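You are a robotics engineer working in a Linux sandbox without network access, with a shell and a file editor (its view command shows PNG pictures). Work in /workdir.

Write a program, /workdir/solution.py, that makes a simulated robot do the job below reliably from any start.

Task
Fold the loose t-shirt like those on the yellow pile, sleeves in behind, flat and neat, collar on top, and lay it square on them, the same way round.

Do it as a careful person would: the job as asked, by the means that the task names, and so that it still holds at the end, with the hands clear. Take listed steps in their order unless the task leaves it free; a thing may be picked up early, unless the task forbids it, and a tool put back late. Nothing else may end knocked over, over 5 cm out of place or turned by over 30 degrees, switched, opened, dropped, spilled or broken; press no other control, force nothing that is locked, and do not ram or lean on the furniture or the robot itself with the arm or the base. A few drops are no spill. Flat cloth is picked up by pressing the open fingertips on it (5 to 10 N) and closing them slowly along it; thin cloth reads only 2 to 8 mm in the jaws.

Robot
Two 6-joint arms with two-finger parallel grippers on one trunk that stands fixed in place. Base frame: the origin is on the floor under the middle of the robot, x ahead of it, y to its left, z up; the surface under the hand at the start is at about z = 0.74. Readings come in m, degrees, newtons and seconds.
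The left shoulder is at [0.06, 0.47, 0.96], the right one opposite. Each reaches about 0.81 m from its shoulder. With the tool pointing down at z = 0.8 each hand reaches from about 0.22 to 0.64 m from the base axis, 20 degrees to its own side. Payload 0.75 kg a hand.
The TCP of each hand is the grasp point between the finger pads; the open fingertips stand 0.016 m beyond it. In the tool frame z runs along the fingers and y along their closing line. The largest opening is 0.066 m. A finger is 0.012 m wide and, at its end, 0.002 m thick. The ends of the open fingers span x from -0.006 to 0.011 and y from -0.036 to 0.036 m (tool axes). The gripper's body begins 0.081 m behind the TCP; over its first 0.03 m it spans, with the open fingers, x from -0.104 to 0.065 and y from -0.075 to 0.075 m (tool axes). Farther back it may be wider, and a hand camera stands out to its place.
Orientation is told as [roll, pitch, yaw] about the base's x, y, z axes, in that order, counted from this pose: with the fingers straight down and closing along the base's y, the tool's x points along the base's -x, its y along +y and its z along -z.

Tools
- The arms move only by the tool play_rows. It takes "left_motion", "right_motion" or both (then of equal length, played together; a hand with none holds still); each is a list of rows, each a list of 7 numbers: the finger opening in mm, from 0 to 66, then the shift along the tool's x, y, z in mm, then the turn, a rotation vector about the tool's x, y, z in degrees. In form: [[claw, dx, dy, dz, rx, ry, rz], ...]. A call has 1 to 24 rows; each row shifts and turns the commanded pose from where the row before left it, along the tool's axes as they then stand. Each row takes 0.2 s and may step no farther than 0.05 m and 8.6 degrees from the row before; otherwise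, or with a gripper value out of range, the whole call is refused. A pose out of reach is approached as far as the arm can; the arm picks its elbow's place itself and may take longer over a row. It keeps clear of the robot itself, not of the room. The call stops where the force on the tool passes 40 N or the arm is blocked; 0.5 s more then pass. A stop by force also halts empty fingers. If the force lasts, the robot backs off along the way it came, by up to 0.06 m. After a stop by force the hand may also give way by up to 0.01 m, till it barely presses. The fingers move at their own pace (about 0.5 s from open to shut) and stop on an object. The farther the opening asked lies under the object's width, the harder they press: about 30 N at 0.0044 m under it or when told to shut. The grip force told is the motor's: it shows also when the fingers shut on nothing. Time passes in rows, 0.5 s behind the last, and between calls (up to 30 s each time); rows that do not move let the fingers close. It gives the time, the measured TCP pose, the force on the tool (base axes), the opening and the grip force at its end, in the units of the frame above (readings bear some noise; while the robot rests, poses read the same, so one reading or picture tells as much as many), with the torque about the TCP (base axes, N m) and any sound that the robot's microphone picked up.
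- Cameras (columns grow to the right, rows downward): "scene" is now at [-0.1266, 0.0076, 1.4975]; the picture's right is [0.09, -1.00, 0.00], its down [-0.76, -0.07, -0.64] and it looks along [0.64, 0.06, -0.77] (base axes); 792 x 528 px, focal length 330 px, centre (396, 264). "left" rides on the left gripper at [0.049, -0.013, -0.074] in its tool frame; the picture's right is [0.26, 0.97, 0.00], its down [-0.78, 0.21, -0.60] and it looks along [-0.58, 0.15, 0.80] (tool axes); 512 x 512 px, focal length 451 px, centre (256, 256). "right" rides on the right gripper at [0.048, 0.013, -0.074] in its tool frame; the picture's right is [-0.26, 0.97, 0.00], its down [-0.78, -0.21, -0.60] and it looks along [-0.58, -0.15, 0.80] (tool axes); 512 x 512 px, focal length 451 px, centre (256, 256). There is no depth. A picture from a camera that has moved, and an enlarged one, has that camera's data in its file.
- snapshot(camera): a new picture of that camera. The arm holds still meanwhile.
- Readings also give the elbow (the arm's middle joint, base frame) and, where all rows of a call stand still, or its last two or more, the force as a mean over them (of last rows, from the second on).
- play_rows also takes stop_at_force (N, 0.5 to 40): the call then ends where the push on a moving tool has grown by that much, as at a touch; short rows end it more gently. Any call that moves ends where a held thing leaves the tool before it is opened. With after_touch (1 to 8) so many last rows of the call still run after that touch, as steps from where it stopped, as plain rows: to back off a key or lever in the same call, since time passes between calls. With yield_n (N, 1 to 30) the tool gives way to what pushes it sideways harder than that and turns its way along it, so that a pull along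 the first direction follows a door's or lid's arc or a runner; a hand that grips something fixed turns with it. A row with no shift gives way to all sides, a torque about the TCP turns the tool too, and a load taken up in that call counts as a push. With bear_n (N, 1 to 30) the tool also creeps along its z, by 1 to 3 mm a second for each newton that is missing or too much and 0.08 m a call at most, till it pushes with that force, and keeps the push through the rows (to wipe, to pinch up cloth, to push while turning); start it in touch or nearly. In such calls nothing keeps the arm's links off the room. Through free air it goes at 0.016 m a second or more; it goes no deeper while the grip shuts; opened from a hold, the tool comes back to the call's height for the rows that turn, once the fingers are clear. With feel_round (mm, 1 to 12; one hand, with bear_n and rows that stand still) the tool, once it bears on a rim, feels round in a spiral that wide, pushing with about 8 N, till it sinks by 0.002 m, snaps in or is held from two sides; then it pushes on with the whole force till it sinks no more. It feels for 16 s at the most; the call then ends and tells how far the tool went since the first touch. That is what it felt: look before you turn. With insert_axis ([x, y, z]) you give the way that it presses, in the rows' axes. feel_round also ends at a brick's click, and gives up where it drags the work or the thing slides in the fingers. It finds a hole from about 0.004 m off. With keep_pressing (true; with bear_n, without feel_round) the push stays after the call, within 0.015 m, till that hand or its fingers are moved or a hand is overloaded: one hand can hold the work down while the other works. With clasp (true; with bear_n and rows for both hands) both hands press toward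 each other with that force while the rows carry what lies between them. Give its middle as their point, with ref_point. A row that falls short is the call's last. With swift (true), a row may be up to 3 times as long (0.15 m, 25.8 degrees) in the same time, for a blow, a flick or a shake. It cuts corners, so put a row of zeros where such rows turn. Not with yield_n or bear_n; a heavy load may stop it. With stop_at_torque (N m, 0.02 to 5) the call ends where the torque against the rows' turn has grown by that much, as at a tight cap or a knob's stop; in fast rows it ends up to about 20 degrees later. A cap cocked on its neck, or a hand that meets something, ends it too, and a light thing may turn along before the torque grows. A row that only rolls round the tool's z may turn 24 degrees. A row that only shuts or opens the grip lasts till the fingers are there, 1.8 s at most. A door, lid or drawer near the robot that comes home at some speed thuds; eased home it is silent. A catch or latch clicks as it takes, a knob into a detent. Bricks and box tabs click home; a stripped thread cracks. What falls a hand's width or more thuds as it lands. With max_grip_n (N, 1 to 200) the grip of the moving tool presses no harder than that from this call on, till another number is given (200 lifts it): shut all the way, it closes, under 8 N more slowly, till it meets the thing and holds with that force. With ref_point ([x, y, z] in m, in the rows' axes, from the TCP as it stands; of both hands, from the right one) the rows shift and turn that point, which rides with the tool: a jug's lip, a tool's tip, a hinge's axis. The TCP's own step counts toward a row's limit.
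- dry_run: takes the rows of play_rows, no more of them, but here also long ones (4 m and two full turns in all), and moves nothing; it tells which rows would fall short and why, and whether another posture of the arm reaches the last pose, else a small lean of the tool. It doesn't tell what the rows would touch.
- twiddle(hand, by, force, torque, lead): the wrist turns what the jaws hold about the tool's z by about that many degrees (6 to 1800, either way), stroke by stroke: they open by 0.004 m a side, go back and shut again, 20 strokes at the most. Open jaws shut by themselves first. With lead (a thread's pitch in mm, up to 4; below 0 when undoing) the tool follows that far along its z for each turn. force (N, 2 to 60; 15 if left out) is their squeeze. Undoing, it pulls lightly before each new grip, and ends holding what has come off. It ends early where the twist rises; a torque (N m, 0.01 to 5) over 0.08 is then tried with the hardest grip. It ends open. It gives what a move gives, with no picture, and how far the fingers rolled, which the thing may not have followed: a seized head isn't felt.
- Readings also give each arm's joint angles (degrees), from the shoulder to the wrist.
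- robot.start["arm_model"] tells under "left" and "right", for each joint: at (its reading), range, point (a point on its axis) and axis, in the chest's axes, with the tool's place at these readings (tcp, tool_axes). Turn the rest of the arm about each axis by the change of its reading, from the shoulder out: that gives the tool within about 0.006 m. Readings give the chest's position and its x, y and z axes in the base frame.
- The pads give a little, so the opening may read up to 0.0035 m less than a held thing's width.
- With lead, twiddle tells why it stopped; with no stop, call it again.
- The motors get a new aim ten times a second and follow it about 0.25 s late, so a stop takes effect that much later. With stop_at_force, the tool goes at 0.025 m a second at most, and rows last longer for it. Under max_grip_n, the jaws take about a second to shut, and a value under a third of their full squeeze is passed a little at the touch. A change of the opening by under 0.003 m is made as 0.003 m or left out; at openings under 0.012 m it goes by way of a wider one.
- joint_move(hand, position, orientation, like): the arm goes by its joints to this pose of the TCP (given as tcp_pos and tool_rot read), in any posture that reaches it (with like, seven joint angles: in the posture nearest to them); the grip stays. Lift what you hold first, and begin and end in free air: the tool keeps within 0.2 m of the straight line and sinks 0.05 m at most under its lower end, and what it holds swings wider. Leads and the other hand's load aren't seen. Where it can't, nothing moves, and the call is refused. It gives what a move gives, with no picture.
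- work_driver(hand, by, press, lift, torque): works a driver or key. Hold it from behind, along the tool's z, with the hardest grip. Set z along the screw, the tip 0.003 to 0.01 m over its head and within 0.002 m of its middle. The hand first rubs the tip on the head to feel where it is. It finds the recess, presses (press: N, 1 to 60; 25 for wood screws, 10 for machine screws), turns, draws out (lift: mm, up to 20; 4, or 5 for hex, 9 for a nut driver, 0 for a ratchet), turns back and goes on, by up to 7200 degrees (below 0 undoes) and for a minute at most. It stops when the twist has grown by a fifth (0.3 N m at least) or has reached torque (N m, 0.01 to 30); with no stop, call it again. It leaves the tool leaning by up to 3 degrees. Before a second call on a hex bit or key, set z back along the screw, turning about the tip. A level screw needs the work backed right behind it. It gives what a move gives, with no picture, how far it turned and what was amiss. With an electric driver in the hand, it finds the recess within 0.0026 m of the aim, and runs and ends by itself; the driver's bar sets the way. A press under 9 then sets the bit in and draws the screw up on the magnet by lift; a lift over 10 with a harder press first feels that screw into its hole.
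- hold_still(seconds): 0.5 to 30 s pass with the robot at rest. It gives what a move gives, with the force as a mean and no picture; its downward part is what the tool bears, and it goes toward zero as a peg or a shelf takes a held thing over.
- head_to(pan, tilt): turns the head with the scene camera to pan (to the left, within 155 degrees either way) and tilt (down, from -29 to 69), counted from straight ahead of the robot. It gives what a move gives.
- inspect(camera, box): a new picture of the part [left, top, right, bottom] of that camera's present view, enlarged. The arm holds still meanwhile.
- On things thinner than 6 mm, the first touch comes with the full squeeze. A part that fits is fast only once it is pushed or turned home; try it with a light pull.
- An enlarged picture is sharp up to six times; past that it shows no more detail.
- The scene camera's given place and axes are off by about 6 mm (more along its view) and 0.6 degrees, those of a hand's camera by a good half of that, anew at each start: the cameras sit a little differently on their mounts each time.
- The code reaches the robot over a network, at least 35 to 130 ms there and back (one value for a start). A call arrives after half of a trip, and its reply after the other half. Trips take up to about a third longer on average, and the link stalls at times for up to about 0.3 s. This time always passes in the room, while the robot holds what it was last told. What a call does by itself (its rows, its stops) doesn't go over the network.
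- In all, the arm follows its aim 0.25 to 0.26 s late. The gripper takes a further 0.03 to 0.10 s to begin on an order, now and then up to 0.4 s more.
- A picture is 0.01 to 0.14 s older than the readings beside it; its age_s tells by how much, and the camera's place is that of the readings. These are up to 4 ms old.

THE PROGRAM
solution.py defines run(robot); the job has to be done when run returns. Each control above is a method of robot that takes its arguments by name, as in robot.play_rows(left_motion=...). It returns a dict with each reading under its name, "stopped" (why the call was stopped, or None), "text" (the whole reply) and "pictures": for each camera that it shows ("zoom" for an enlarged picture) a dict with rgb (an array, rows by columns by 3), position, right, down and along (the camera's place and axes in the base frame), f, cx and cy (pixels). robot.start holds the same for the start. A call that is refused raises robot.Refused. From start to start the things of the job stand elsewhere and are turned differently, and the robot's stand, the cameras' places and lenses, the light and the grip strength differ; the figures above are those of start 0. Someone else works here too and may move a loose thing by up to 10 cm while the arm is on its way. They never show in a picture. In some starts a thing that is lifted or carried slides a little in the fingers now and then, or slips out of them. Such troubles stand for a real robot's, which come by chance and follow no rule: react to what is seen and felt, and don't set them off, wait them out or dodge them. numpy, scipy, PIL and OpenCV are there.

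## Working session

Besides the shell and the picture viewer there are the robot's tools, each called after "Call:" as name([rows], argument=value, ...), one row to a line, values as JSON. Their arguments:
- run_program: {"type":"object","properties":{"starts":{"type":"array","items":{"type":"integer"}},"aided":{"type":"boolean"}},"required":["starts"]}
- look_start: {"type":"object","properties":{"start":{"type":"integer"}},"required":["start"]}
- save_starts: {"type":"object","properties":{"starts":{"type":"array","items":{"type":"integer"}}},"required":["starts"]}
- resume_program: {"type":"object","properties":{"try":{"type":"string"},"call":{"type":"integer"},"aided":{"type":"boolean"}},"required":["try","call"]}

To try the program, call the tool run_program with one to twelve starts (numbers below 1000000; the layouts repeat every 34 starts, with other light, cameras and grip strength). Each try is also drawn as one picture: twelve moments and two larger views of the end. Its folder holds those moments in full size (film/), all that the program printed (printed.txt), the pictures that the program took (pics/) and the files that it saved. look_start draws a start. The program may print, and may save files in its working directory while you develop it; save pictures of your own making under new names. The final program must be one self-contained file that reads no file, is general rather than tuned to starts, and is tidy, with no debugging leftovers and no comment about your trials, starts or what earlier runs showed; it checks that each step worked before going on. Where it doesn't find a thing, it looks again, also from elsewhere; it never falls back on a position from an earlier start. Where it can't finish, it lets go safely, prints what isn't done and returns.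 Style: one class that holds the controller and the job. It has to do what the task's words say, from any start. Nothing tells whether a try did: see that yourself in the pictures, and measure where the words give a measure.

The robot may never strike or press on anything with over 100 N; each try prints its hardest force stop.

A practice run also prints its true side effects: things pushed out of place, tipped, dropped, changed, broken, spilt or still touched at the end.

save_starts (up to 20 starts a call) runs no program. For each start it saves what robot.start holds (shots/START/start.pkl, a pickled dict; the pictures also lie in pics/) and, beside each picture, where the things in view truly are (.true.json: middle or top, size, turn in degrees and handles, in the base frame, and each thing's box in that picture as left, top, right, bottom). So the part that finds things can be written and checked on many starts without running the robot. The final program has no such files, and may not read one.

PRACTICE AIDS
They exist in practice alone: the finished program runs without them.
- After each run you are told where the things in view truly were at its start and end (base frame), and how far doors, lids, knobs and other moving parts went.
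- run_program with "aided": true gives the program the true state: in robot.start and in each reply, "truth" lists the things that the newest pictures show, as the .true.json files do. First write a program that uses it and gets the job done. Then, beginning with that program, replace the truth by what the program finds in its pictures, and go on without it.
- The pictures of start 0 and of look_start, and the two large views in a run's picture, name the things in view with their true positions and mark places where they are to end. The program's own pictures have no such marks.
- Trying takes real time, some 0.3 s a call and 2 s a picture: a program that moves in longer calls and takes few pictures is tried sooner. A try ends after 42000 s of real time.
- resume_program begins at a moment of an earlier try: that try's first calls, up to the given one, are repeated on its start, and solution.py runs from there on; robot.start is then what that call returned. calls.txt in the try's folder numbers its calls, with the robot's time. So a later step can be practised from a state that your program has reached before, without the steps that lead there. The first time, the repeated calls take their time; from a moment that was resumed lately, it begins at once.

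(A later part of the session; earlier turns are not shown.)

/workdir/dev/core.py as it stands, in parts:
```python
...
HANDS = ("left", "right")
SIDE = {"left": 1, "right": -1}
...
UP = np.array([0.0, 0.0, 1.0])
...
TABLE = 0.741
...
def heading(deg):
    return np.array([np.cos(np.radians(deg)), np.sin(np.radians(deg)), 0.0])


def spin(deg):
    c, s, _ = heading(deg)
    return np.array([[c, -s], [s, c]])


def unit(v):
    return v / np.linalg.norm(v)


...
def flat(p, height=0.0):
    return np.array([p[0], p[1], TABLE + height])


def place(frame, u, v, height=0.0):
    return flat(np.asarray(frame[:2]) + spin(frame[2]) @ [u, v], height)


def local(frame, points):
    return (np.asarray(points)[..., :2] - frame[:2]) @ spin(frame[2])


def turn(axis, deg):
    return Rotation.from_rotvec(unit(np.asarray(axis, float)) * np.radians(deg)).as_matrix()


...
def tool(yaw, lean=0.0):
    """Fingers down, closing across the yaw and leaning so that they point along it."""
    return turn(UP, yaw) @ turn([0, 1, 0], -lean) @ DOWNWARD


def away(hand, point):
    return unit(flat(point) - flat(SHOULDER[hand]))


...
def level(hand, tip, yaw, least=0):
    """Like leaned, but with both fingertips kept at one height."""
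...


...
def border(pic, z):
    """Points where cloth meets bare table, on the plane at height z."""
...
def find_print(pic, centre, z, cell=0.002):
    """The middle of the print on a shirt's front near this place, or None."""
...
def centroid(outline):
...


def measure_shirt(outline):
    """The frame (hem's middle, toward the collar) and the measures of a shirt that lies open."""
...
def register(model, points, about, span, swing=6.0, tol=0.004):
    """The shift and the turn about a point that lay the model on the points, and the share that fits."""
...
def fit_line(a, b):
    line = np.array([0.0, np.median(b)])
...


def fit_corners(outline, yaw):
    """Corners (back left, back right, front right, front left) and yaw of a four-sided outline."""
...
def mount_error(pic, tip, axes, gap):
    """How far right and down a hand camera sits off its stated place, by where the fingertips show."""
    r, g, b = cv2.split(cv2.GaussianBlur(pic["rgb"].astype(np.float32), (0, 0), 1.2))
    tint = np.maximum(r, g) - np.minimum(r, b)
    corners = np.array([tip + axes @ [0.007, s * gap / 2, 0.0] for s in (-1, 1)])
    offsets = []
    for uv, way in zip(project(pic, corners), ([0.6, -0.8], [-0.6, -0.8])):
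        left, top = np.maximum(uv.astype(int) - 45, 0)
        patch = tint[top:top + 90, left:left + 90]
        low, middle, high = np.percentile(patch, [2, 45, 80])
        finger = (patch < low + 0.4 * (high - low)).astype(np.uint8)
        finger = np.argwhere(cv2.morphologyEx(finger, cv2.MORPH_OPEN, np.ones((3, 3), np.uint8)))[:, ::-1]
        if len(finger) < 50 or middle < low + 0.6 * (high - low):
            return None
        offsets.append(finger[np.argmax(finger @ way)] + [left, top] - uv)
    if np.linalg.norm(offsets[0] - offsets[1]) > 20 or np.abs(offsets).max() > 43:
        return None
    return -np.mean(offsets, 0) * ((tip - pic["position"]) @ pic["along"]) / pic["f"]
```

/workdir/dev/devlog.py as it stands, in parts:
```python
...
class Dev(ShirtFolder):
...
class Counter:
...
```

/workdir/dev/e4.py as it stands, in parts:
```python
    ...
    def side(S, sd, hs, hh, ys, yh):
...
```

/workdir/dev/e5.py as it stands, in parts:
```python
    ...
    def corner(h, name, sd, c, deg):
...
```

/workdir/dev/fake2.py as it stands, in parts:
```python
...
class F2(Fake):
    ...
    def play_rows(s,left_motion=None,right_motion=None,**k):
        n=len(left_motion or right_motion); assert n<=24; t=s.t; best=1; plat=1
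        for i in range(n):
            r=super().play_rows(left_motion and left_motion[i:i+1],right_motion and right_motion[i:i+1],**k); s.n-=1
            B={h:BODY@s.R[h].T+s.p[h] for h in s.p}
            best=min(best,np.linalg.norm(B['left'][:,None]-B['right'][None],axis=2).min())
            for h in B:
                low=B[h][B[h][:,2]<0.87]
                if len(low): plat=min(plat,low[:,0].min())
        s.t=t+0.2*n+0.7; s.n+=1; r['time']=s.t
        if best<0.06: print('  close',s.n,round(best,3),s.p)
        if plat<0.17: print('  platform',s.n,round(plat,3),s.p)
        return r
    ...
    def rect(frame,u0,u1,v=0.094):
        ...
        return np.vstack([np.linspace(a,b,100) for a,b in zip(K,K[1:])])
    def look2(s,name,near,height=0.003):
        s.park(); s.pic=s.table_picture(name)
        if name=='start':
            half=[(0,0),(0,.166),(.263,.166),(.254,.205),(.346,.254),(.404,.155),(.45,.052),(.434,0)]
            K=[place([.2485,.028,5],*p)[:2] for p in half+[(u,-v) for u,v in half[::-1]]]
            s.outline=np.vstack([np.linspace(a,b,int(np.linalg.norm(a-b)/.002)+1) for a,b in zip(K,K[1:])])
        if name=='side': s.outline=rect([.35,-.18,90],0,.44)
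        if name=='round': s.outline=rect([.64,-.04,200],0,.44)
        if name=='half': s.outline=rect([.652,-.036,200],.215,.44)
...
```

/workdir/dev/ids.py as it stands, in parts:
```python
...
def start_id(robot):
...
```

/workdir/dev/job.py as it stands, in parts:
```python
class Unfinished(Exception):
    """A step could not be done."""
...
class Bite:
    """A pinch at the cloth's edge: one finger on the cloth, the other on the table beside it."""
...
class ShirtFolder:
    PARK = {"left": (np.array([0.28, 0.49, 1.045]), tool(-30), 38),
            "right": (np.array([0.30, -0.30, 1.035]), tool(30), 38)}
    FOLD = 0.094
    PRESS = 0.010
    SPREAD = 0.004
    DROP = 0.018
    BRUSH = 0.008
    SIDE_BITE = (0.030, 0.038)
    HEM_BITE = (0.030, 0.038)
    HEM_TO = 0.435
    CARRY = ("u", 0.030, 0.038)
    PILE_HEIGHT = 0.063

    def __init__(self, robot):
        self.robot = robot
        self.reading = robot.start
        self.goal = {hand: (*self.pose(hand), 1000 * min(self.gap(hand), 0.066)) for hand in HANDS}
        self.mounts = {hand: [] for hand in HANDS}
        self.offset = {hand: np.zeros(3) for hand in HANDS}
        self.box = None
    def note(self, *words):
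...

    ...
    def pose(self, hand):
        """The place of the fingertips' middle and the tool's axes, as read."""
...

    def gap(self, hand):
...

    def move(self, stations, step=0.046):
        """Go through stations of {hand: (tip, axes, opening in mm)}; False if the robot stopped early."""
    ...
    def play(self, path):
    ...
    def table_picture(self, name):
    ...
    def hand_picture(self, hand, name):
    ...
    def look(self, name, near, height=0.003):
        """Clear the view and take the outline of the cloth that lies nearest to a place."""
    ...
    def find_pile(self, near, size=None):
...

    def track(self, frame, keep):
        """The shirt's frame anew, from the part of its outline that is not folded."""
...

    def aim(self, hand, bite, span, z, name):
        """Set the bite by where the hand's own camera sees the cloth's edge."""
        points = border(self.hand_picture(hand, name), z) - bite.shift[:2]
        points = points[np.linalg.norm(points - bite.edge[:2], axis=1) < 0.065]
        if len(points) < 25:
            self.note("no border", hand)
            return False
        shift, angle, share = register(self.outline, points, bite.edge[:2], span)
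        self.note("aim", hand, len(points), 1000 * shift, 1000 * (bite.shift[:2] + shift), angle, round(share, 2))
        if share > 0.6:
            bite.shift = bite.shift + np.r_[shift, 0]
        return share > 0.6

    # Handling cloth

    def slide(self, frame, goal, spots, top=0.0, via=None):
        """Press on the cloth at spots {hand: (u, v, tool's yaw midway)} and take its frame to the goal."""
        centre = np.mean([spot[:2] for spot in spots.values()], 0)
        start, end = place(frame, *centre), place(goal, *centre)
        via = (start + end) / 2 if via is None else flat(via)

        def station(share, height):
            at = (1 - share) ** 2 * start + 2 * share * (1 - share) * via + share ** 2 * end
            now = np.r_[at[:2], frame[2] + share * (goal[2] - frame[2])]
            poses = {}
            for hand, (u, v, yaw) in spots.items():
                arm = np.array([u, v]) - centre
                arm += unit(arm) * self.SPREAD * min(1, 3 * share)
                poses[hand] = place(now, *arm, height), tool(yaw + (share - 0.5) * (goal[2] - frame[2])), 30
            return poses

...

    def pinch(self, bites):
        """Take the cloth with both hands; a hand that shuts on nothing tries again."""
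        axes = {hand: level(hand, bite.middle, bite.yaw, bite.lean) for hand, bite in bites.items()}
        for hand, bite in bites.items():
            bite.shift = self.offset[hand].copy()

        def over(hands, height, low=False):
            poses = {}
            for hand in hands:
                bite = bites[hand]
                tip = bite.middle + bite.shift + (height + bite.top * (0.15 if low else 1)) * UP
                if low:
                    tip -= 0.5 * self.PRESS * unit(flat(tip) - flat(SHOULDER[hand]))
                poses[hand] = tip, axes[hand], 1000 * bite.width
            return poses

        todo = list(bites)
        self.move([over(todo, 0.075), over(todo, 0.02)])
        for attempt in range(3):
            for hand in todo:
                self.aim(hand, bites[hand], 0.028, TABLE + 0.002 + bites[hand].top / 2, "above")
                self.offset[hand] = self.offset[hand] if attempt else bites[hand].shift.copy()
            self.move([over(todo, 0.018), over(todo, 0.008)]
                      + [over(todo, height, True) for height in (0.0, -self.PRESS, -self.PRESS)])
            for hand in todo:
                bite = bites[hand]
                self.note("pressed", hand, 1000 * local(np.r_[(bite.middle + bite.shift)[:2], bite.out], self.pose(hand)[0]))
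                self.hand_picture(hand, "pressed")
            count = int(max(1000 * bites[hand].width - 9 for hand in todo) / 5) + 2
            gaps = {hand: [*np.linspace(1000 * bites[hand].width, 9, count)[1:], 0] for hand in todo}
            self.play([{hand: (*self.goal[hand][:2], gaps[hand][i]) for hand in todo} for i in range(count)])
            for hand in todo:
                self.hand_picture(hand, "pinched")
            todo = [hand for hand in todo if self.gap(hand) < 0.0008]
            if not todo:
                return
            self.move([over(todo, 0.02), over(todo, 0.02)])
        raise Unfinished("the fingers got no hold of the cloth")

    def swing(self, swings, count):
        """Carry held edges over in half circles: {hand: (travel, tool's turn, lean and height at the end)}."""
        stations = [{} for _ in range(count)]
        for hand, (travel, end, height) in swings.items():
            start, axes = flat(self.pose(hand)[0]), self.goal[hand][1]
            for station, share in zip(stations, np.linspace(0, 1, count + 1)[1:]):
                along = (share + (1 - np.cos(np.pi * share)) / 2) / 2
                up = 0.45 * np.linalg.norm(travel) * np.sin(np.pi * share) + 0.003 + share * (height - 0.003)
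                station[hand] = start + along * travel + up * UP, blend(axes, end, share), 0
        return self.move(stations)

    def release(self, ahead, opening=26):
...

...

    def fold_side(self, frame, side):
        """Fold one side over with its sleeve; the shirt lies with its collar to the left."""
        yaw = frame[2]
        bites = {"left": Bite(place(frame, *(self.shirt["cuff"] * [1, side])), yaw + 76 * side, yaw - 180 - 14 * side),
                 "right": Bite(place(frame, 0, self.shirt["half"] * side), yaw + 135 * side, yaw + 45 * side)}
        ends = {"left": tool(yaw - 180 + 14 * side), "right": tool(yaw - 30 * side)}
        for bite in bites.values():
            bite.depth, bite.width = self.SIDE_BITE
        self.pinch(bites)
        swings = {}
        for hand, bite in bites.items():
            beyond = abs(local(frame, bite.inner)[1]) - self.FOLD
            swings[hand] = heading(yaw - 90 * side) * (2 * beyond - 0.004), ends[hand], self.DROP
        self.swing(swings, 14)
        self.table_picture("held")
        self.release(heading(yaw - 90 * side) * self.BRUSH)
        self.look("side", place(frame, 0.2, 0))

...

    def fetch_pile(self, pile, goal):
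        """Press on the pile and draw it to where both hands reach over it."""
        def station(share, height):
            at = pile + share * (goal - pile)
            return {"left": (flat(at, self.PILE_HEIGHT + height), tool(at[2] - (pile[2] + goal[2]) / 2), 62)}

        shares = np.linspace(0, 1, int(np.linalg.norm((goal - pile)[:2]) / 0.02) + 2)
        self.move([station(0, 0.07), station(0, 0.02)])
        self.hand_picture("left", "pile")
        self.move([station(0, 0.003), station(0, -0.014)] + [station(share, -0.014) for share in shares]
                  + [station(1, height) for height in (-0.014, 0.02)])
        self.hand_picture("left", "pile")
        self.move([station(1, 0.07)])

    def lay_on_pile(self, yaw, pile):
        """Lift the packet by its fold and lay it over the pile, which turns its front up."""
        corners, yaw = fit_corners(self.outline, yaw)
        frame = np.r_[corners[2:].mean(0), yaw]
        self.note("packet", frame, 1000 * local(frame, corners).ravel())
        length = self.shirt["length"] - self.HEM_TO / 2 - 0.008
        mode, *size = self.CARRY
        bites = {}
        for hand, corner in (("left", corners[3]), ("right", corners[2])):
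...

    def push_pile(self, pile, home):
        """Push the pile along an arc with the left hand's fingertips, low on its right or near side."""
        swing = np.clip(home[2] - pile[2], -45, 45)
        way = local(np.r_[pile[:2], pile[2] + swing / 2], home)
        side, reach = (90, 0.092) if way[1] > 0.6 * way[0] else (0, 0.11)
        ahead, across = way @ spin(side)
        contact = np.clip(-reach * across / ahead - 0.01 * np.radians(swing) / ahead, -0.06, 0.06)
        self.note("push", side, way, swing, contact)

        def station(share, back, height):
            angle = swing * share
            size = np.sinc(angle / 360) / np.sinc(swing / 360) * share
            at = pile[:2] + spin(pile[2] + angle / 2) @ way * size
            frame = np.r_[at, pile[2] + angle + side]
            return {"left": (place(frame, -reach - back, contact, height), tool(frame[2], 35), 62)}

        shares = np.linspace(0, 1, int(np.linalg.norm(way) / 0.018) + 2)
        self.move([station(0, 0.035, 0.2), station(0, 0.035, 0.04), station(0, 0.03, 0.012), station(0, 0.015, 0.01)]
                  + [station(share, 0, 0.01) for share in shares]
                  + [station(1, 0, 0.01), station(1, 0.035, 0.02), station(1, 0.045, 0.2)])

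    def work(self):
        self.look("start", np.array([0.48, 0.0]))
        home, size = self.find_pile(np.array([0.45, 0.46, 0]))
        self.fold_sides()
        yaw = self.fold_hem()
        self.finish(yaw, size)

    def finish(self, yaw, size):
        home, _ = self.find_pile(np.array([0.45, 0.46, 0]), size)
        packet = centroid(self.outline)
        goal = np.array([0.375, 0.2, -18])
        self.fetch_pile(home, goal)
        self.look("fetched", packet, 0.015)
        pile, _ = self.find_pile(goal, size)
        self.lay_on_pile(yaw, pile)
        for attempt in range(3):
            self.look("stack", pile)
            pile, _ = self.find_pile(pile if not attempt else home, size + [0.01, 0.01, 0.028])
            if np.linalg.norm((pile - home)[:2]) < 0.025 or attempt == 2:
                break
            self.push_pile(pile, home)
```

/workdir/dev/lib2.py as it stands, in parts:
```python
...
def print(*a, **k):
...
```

```bash
cd /workdir/dev; python3 - <<'E'
s=open('job.py').read()
def between(a,b,new):
    global s
    i=s.index(a); j=s.index(b,i) if b else len(s)
    s=s[:i]+new+s[j:]
between('    FOLD = 0.094','    PILE_HEIGHT','''    PRESS = 0.010
    SPREAD = 0.008
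    WAY = "A"
    RISE = 0.22
    TILT = 0.9
    END_BITE = (0.034, 0.044)
    CARRY = (0.045, 0.055)
''')
between('    def aim(self','    # Handling','''    def corner(self, point, out):
        """The point of the outline near a place that stands out farthest along a heading."""
        near = self.outline[np.linalg.norm(self.outline - point[:2], axis=1) < 0.035]
        if not len(near):
            raise Unfinished("the shirt's edge is not where it should be")
        ahead = near @ heading(out)[:2]
        return flat(near[ahead > ahead.max() - 0.002].mean(0))

    def end_bites(self, frame, way, apart, size, top):
        """Two bites at one end of the folded cloth, to either side of its axis."""
        uv = local(frame, self.outline)
        bites = {}
        for hand, s in SIDE.items():
            u = way * (way * uv[np.abs(uv[:, 1] - s * apart) < 0.006, 0]).max()
            lean = int(np.interp(apart, [0.055, 0.07], [38, 32]))
            bites[hand] = Bite(place(frame, u, s * apart), frame[2] + 90 - 90 * way, frame[2] - 90 * s, lean, *size, top)
        return bites

    def aim(self, hand, bite, span, z, name):
        """Set the bite by where the hand's own camera sees the cloth's edge."""
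        points = border(self.hand_picture(hand, name), z) - bite.shift[:2]
        points = points[np.linalg.norm(points - bite.edge[:2], axis=1) < 0.065]
        if len(points) < 25:
            self.note("no border", hand)
            return False
        shift, angle, share = register(self.outline, points, bite.edge[:2], span)
        self.note("aim", hand, len(points), 1000 * shift, 1000 * (bite.shift[:2] + shift), angle, round(share, 2))
        if bite.lean:
            along = heading(bite.yaw)[:2]
            shift = shift - 0.5 * (shift @ along) * along
        if share > 0.6:
            bite.shift = bite.shift + np.r_[shift, 0]
        return share > 0.6

''')
s=s.replace('''                arm += unit(arm) * self.SPREAD * min(1, 3 * share)
                poses[hand] = place(now, *arm, height), tool(yaw + (share - 0.5) * (goal[2] - frame[2])), 30
''','''                arm *= 1 + self.SPREAD * min(1, 3 * share) / max(np.linalg.norm(arm), 0.01)
                axes = tool(yaw + (share - 0.5) * (goal[2] - frame[2]))
                poses[hand] = place(now, *arm, height), axes, 30 if len(spots) > 1 else 64
''')
between('    def pinch(self','    def swing','''    def pinch(self, bites):
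        """Take the cloth with both hands; a hand that shuts on nothing tries again."""
        for hand, bite in bites.items():
            bite.shift = self.offset[hand].copy()

        def over(hands, height, tilt, low=False):
            poses = {}
            for hand in hands:
                bite = bites[hand]
                tip = bite.middle + bite.shift + (height + bite.top * (0.15 if low else 1)) * UP
                if low:
                    tip -= 0.5 * self.PRESS * away(hand, tip)
                dip = tilt + self.TILT + 0.7 * away(hand, tip) @ heading(bite.out) + 50 * bite.top
                axes = turn(heading(bite.out + 90), dip) @ level(hand, bite.middle + bite.shift, bite.yaw, bite.lean)
                poses[hand] = tip, axes, 1000 * bite.width
            return poses

        todo = list(bites)
        self.move([over(todo, 0.075, 0), over(todo, 0.02, 0)])
        for attempt, (tilt, press) in enumerate(((0, 1), (1.5, 1.3), (-1, 1.3), (3, 1.6))):
            for hand in todo:
                self.aim(hand, bites[hand], 0.028, TABLE + 0.002 + bites[hand].top / 4, "above")
                self.offset[hand] = self.offset[hand] if attempt else bites[hand].shift.copy()
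            self.move([over(todo, 0.018, tilt), over(todo, 0.008, tilt)]
                      + [over(todo, -share * press * self.PRESS, tilt, True) for share in (0, 1, 1)])
            for hand in todo:
                bite = bites[hand]
                self.note("pressed", hand, 1000 * local(np.r_[(bite.middle + bite.shift)[:2], bite.out], self.pose(hand)[0]))
                self.hand_picture(hand, "pressed")
            count = int(max(1000 * bites[hand].width - 9 for hand in todo) / 5) + 2
            gaps = {hand: [*np.linspace(1000 * bites[hand].width, 9, count)[1:], 0] for hand in todo}
            if not self.play([{hand: (*self.goal[hand][:2], gaps[hand][i]) for hand in todo} for i in range(count)]):
                self.play([{hand: (*self.goal[hand][:2], 0) for hand in todo}] * 2)
            for hand in todo:
                self.hand_picture(hand, "pinched")
            todo = [hand for hand in todo if self.gap(hand) < 0.0008]
            if not todo:
                return
            self.move([over(todo, 0.012, 0), over(todo, 0.04, 0), over(todo, 0.02, 0)])
        self.release(np.zeros(3))
        raise Unfinished("the fingers got no hold of the cloth")

''')
between('    def fold_side(self','    def fetch_pile','''    def half_width(self, u):
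        """Of the folded shirt; the lower half is a little narrower, so that it stays hidden."""
        return self.shirt["half"] * (0.53 + 0.055 * np.asarray(u) / self.shirt["length"])

    def side_lines(self, frame, points, side, other):
        """The lines v(u) of the new fold and of the edge across from it, which lies about other from the axis."""
        uv = local(frame, points)
        lines = []
        for v, last in ((side * 0.1, 0.39), (-side * other, 0.23 if other > 0.13 else 0.39)):
            near = uv[(np.abs(uv[:, 1] - v) < 0.04) & (uv[:, 0] > 0.03) & (uv[:, 0] < last)]
            lines.append(fit_line(*near.T) if len(near) > 40 and np.ptp(near[:, 0]) > 0.1 else None)
        return lines

    def fold_side(self, frame, side, other):
        """Fold one side over with its sleeve; the shirt lies with its collar to the left."""
        yaw, inward = frame[2], heading(frame[2] - 90 * side)
        cuff, hem = place(frame, *(self.shirt["cuff"] * [1, side])), place(frame, 0, self.shirt["half"] * side)
        bites = {"left": Bite(self.corner(cuff, yaw + 76 * side), yaw + 76 * side, yaw - 180 - 14 * side),
                 "right": Bite(self.corner(hem, yaw + 135 * side), yaw + 135 * side, yaw + 45 * side)}
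        ends = {"left": (tool(yaw - 180 + 14 * side), 0.035, 0.066), "right": (tool(yaw - 30 * side), 0.024, 0.018)}
        at = np.array([0.35, 0.02])
        wanted = self.half_width(at) - side * np.polyval(self.side_lines(frame, self.outline, side, other)[1], at)
        self.pinch(bites)
        swings = {}
        for hand, bite in bites.items():
            u, v = local(frame, bite.inner)
            axes, height, slack = ends[hand]
            swings[hand] = inward * (2 * (abs(v) - self.half_width(u)) - slack), axes, height
        self.swing(swings, 14)
        for _ in range(3):
            fold, edge = self.side_lines(frame, border(self.table_picture("held"), TABLE + 0.003), side, other)
            if fold is None or edge is None:
                break
            excess = side * np.polyval(fold - edge, at) - wanted
            self.note("excess", 1000 * excess, 1000 * wanted)
            if excess.max() < 0.004:
                break
            pulls = dict(zip(HANDS, np.clip(1.8 * excess, 0, 0.04)))
            self.move([{hand: (tip + pulls[hand] * inward, axes, 0) for hand, (tip, axes, _) in self.goal.items()}], 0.01)
        self.release(0.008 * inward)
        self.look("side", place(frame, 0.2, 0))

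    def fold_sides(self):
        frame, self.shirt = measure_shirt(self.outline)
        goal = np.array([0.513, -0.19, 90])
        self.slide(frame, goal, {"left": (0.33, 0.09, -45), "right": (0.11, -0.09, 45)}, via=(0.505, -0.09))
        self.look("turned", place(goal, 0.2, 0))
        frame = self.track(goal, lambda uv: uv[:, 0] > -1)
        self.fold_side(frame, 1, self.shirt["half"])
        frame = self.track(frame, lambda uv: uv[:, 1] < -0.02)
        goal = np.array([0.34, -0.18, 90])
        self.slide(frame, goal, {"left": (0.395, 0.01, -60), "right": (0.07, 0.0, 60)}, top=0.008)
        self.look("nearer", place(goal, 0.2, 0))
        frame = self.track(goal, lambda uv: uv[:, 1] < -0.02)
        self.fold_side(frame, -1, 0.092)

    def find_strip(self, yaw):
        corners, yaw = fit_corners(self.outline, yaw)
        frame = np.r_[corners[:2].mean(0), yaw]
        self.note("strip", frame, 1000 * local(frame, corners).ravel())
        return frame, corners

    def halve(self):
        """Turn the strip lengthwise and fold its near half over the far one."""
        frame, _ = self.find_strip(90)
        if self.WAY == "A":
            goal, apart, short = np.array([0.258, 0.0, 0]), 0.055, self.END_BITE[0] + 0.014
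            spots = {"left": (0.34, 0.0, -45), "right": (0.08, 0.0, 45)}
        else:
            goal, apart, short = np.array([0.695, -0.02, 180]), 0.068, self.END_BITE[0] - 0.02
            spots = {"left": (0.37, 0.0, -45), "right": (0.11, 0.0, 45)}
        self.slide(frame, goal, spots, top=0.015, via=(0.44, 0.0))
        self.look("round", place(goal, 0.2, 0), 0.005)
        frame, _ = self.find_strip(0)
        bites = self.end_bites(frame, -1, apart, self.END_BITE, 0.008)
        uv = local(frame, self.outline)
        first = np.mean([local(frame, bite.inner)[0] for bite in bites.values()])
        length = np.median(uv[(np.abs(uv[:, 1]) < 0.03) & (uv[:, 0] > 0.2), 0]) - first
        self.pinch(bites)
        held = {hand: (bite.middle + bite.shift, self.goal[hand][1]) for hand, bite in bites.items()}
        first -= self.END_BITE[1] / 2

        def station(u, height):
            return {hand: (tip + (u - first) * heading(frame[2]) + height * UP, axes, 0) for hand, (tip, axes) in held.items()}

        self.move([station(first + 0.02 * share, self.RISE * share) for share in (0.1, 1)], 0.025)
        uv = local(frame, border(self.table_picture("top"), TABLE + 0.004))
        seen = uv[(np.abs(uv[:, 1]) < 0.03) & (uv[:, 0] > 0.2), 0]
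        far = np.median(seen) if len(seen) > 5 else first + length - 2.4 * self.RISE ** 2
        self.note("far", len(seen), far, "drag", first + length - far, "length", length)
        last = far - short
        fold = (far + last - length) / 2
        angles = np.radians(np.linspace(10, 90, 12))
        self.move([station(fold + (last - fold) * np.sin(a), 0.032 + (0.9 * (last - fold) - 0.032) * np.cos(a))
                   for a in angles], 0.03)
        self.table_picture("held")
        self.release(heading(frame[2]) * 0.008, 30)
        self.look("half", place(frame, fold + 0.1, 0), 0.012)

    def find_packet(self, yaw):
        corners, yaw = fit_corners(self.outline, yaw)
        frame = np.r_[corners.mean(0), yaw]
        self.note("packet", frame, 1000 * local(frame, corners).ravel())
        return frame

''')
between('    def lay_on_pile','    def push_pile','''    def lay_on_pile(self, pile):
        """Lift the packet by its collar end and draw it over the pile from the near side."""
        frame = self.find_packet(0)
        mark = find_print(self.pic, pile, TABLE + self.PILE_HEIGHT)
        way = -1 if self.WAY == "A" else 1
        bites = self.end_bites(frame, way, 0.064, self.CARRY, 0.022)
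        uv = local(frame, self.outline)
        first = np.mean([local(frame, bite.inner)[0] for bite in bites.values()])
        hang = way * first + (-way * uv[:, 0]).max()
        self.pinch(bites)
        first += way * self.CARRY[1] / 2
        held = {hand: (local(frame, bite.middle)[1], bite.shift, self.goal[hand][1]) for hand, bite in bites.items()}

        def station(at, u, height):
            return {hand: (place(at, u, v, height) + shift, turn(UP, at[2] - frame[2]) @ axes, 0)
                    for hand, (v, shift, axes) in held.items()}

        top = self.PILE_HEIGHT + hang + 0.03
        self.move([station(frame, first - way * 0.08 * share ** 2, 0.003 + top * share)
                   for share in np.linspace(0, 1, 12)[1:]])
        self.table_picture("hang")
        edge = -0.115
        self.move([station(pile, edge - 0.01, top)], step=0.02)
        self.table_picture("over")
        last, low = 0.108 - self.CARRY[0], self.PILE_HEIGHT + 0.03
        self.move([station(pile, edge - 0.01, top - 0.06), station(pile, edge + 0.07, top - 0.115),
                   station(pile, last - 0.03, low)], step=0.016)
        at, u = pile.copy(), last - 0.03
        for _ in range(2):
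            seen = find_print(self.table_picture("laid"), pile, TABLE + self.PILE_HEIGHT + 0.02)
            miss = np.array([last - u, 0.0]) if mark is None or seen is None else (mark - seen) @ spin(pile[2]) + [0.008, 0]
            self.note("miss", mark, seen, 1000 * miss)
            if miss[0] < 0.005 and abs(miss[1]) < 0.005:
                break
            u += np.clip(miss[0], 0, 0.06)
            at[:2] = place(at, 0, np.clip(miss[1], -0.03, 0.03))[:2]
            self.move([station(at, u, low)], step=0.008)
        self.release(0.008 * heading(pile[2]), 34)

''')
between('    def work(self',None,'''    def work(self):
        self.look("start", np.array([0.48, 0.0]))
        home, size = self.find_pile(np.array([0.45, 0.46, 0]))
        self.fold_sides()
        self.halve()
        frame = self.find_packet(0)
        goal = np.array([0.372, -0.14, -180 if self.WAY == "A" else 0])
        self.slide(frame, goal, {"right": (0.0, 0.0, 50)}, top=0.025)
        self.look("aside", goal, 0.012)
        self.finish(size)

    def finish(self, size):
        home, _ = self.find_pile(np.array([0.45, 0.46, 0]), size)
        packet = centroid(self.outline)
        goal = np.array([0.375, 0.2, -15])
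        self.fetch_pile(home, goal)
        self.look("fetched", packet, 0.012)
        pile, _ = self.find_pile(goal, size)
        self.lay_on_pile(pile)
        for attempt in range(2):
            self.look("stack", pile)
            pile, _ = self.find_pile(pile if not attempt else home, size + [0.01, 0.01, 0.022])
            if not attempt:
                self.push_pile(pile, home)
''')
s=s.replace('''        side, reach = (90, 0.092) if way[1] > 0.6 * way[0] else (0, 0.11)
''','''        side, reach = 90, 0.092
''')
open('job.py','w').write(s)
E
cat > e7.py <<'E'
def run(robot):
    sid = start_id(robot); job = Dev(Counter(robot))
    job.WAY = 'AB'[sid % 2]
    job.RISE = ((0.22, 0.2), (0.17, 0.14))[sid % 2][sid // 2 % 2]
    job.END_BITE = ((0.034, 0.044), (0.040, 0.050))[sid % 2]
    job.CARRY = ((0.045, 0.055), (0.052, 0.063), (0.038, 0.048))[sid // 2 % 3]
    job.TILT = 0.9 if sid < 6 else 1.8
    job.note('start', sid, job.WAY, job.RISE, job.END_BITE, job.CARRY, job.TILT)
    try: job.work()
    except Exception: job.note(traceback.format_exc())
E
python3 - <<'E'
s=open('/workdir/dev/fake2.py').read()
i=s.index("        if name=='side'"); j=s.index("    HOME=")
s=s[:i]+'''        if name=='turned': s.outline=shirt([.513,-.19,90])
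        if name=='side': s.outline=rect([.33,-.18,90],0,.44)
        if name=='nearer':
            o=shirt([.34,-.18,90]); o[:,0]=np.maximum(o[:,0],.34-.092); s.outline=o
        if name=='round': s.outline=rect([.255,-.01,0],0,.44)
        if name=='half': s.outline=rect([.34,-.01,0],0,.22)
        if name=='aside' or name=='fetched': s.outline=rect([.372,-.14,0],-.11,.11)
'''+s[j:]
s=s.replace('''        if name=='start':
            half=[(0,0),(0,.166),(.263,.166),(.254,.205),(.346,.254),(.404,.155),(.45,.052),(.434,0)]
            K=[place([.2485,.028,5],*p)[:2] for p in half+[(u,-v) for u,v in half[::-1]]]
            s.outline=np.vstack([np.linspace(a,b,int(np.linalg.norm(a-b)/.002)+1) for a,b in zip(K,K[1:])])
''','''        if name=='start': s.outline=shirt([.2485,.028,5])
''').replace('''    def look2(''','''    def shirt(F):
        half=[(0,0),(0,.166),(.263,.166),(.254,.205),(.346,.254),(.404,.155),(.45,.052),(.434,0)]
        K=[place(F,*p)[:2] for p in half+[(u,-v) for u,v in half[::-1]]]
        return np.vstack([np.linspace(a,b,int(np.linalg.norm(a-b)/.002)+1) for a,b in zip(K,K[1:])])
    g['border']=lambda *a:np.zeros((1,2)); g['find_print']=lambda *a:None
    def look2(''')
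s=s.replace("        s.t=t+0.2*n+0.7;","        if lean>55: print('  lean',s.n,round(lean),s.p)\n        s.t=t+0.2*n+0.7;").replace("best=1; plat=1","best=1; plat=1; lean=0").replace("            for h in B:\n","            lean=max(lean,*[np.degrees(np.arccos(min(1,-s.R[h][2,2]))) for h in s.R])\n            for h in B:\n")
open('/workdir/dev/fake2.py','w').write(s)
E
cat core.py job.py devlog.py ids.py e7.py > ../solution.py; python3 fake2.py 0 1 3 2>&1 | cut -c1-200 | head -70
```

```text
  table left [0.597 0.004 0.746] 0.733
  table left [0.597 0.004 0.746] 0.733
  close 44 0.056 {'left': array([0.598, 0.003, 0.83 ]), 'right': array([0.334, 0.   , 0.832])}
  close 47 0.059 {'left': array([0.267, 0.052, 0.784]), 'right': array([ 0.267, -0.072,  0.784])}
  close 48 0.059 {'left': array([0.265, 0.056, 0.747]), 'right': array([ 0.264, -0.076,  0.747])}
  close 54 0.059 {'left': array([0.287, 0.052, 0.976]), 'right': array([ 0.287, -0.072,  0.976])}
  close 56 0.059 {'left': array([0.509, 0.052, 0.788]), 'right': array([ 0.509, -0.072,  0.788])}
  close 58 0.059 {'left': array([0.517, 0.052, 0.868]), 'right': array([ 0.517, -0.072,  0.868])}
  close 74 0.057 {'left': array([ 0.279, -0.07 ,  0.798]), 'right': array([ 0.279, -0.21 ,  0.798])}
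  close 75 0.057 {'left': array([ 0.277, -0.066,  0.75 ]), 'right': array([ 0.276, -0.213,  0.75 ])}
  close 81 0.057 {'left': array([ 0.359, -0.07 ,  1.027]), 'right': array([ 0.359, -0.21 ,  1.027])}
  close 83 0.056 {'left': array([0.272, 0.3  , 1.024]), 'right': array([0.236, 0.165, 1.024])}
  close 85 0.057 {'left': array([0.424, 0.259, 0.849]), 'right': array([0.388, 0.124, 0.849])}
  close 87 0.057 {'left': array([0.453, 0.251, 0.849]), 'right': array([0.417, 0.117, 0.849])}
  close 89 0.057 {'left': array([0.461, 0.249, 0.929]), 'right': array([0.425, 0.114, 0.929])}
0 time 148.9 calls 95
  close 44 0.054 {'left': array([ 0.321, -0.02 ,  0.832]), 'right': array([ 0.587, -0.021,  0.831])}
  close 47 0.056 {'left': array([0.27 , 0.063, 0.785]), 'right': array([ 0.27 , -0.083,  0.785])}
  close 48 0.056 {'left': array([0.267, 0.068, 0.748]), 'right': array([ 0.267, -0.087,  0.748])}
  close 54 0.056 {'left': array([0.29 , 0.063, 0.927]), 'right': array([ 0.29 , -0.083,  0.927])}
  close 56 0.056 {'left': array([0.58 , 0.064, 0.788]), 'right': array([ 0.58 , -0.083,  0.789])}
1 time 94.3 calls 67
Traceback (most recent call last):
  File "solution", line 799, in run
  File "solution", line 738, in work
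  File "solution", line 744, in finish
  File "solution", line 663, in fetch_pile
  File "solution", line 773, in hand_picture
  File "solution", line 395, in hand_picture
  File "solution", line 276, in mount_error
IndexError: index -1 is out of bounds for axis 0 with size 0


  close 44 0.054 {'left': array([ 0.321, -0.02 ,  0.832]), 'right': array([ 0.587, -0.021,  0.831])}
  close 47 0.056 {'left': array([0.27 , 0.063, 0.785]), 'right': array([ 0.27 , -0.083,  0.785])}
  close 48 0.056 {'left': array([0.267, 0.068, 0.748]), 'right': array([ 0.267, -0.087,  0.748])}
  close 54 0.056 {'left': array([0.29 , 0.063, 0.897]), 'right': array([ 0.29 , -0.083,  0.897])}
  close 56 0.056 {'left': array([0.601, 0.065, 0.788]), 'right': array([ 0.601, -0.084,  0.788])}
3 time 142.8 calls 94
```

```bash
cd /workdir/dev; python3 - <<'E'
s=open('job.py').read()
s=s.replace('''{"left": (0.34, 0.0, -45), "right": (0.08, 0.0, 45)}''','''{"left": (0.34, 0.0, 0), "right": (0.08, 0.0, 135)}''')
s=s.replace('''{"left": (0.37, 0.0, -45), "right": (0.11, 0.0, 45)}''','''{"left": (0.37, 0.0, -135), "right": (0.11, 0.0, 0)}''')
s=s.replace("[38, 32]","[39, 34]")
open('job.py','w').write(s)
s=open('core.py').read()
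s=s.replace('''        low, middle, high = np.percentile(patch''','''        if not patch.size:
            return None
        low, middle, high = np.percentile(patch''')
open('core.py','w').write(s)
E
cat core.py job.py devlog.py ids.py e7.py > ../solution.py; python3 fake2.py 0 1 3 2>&1 | cut -c1-200 | head -70
```

```text
0 time 150.9 calls 95
1 time 144.8 calls 94
3 time 144.6 calls 94
```

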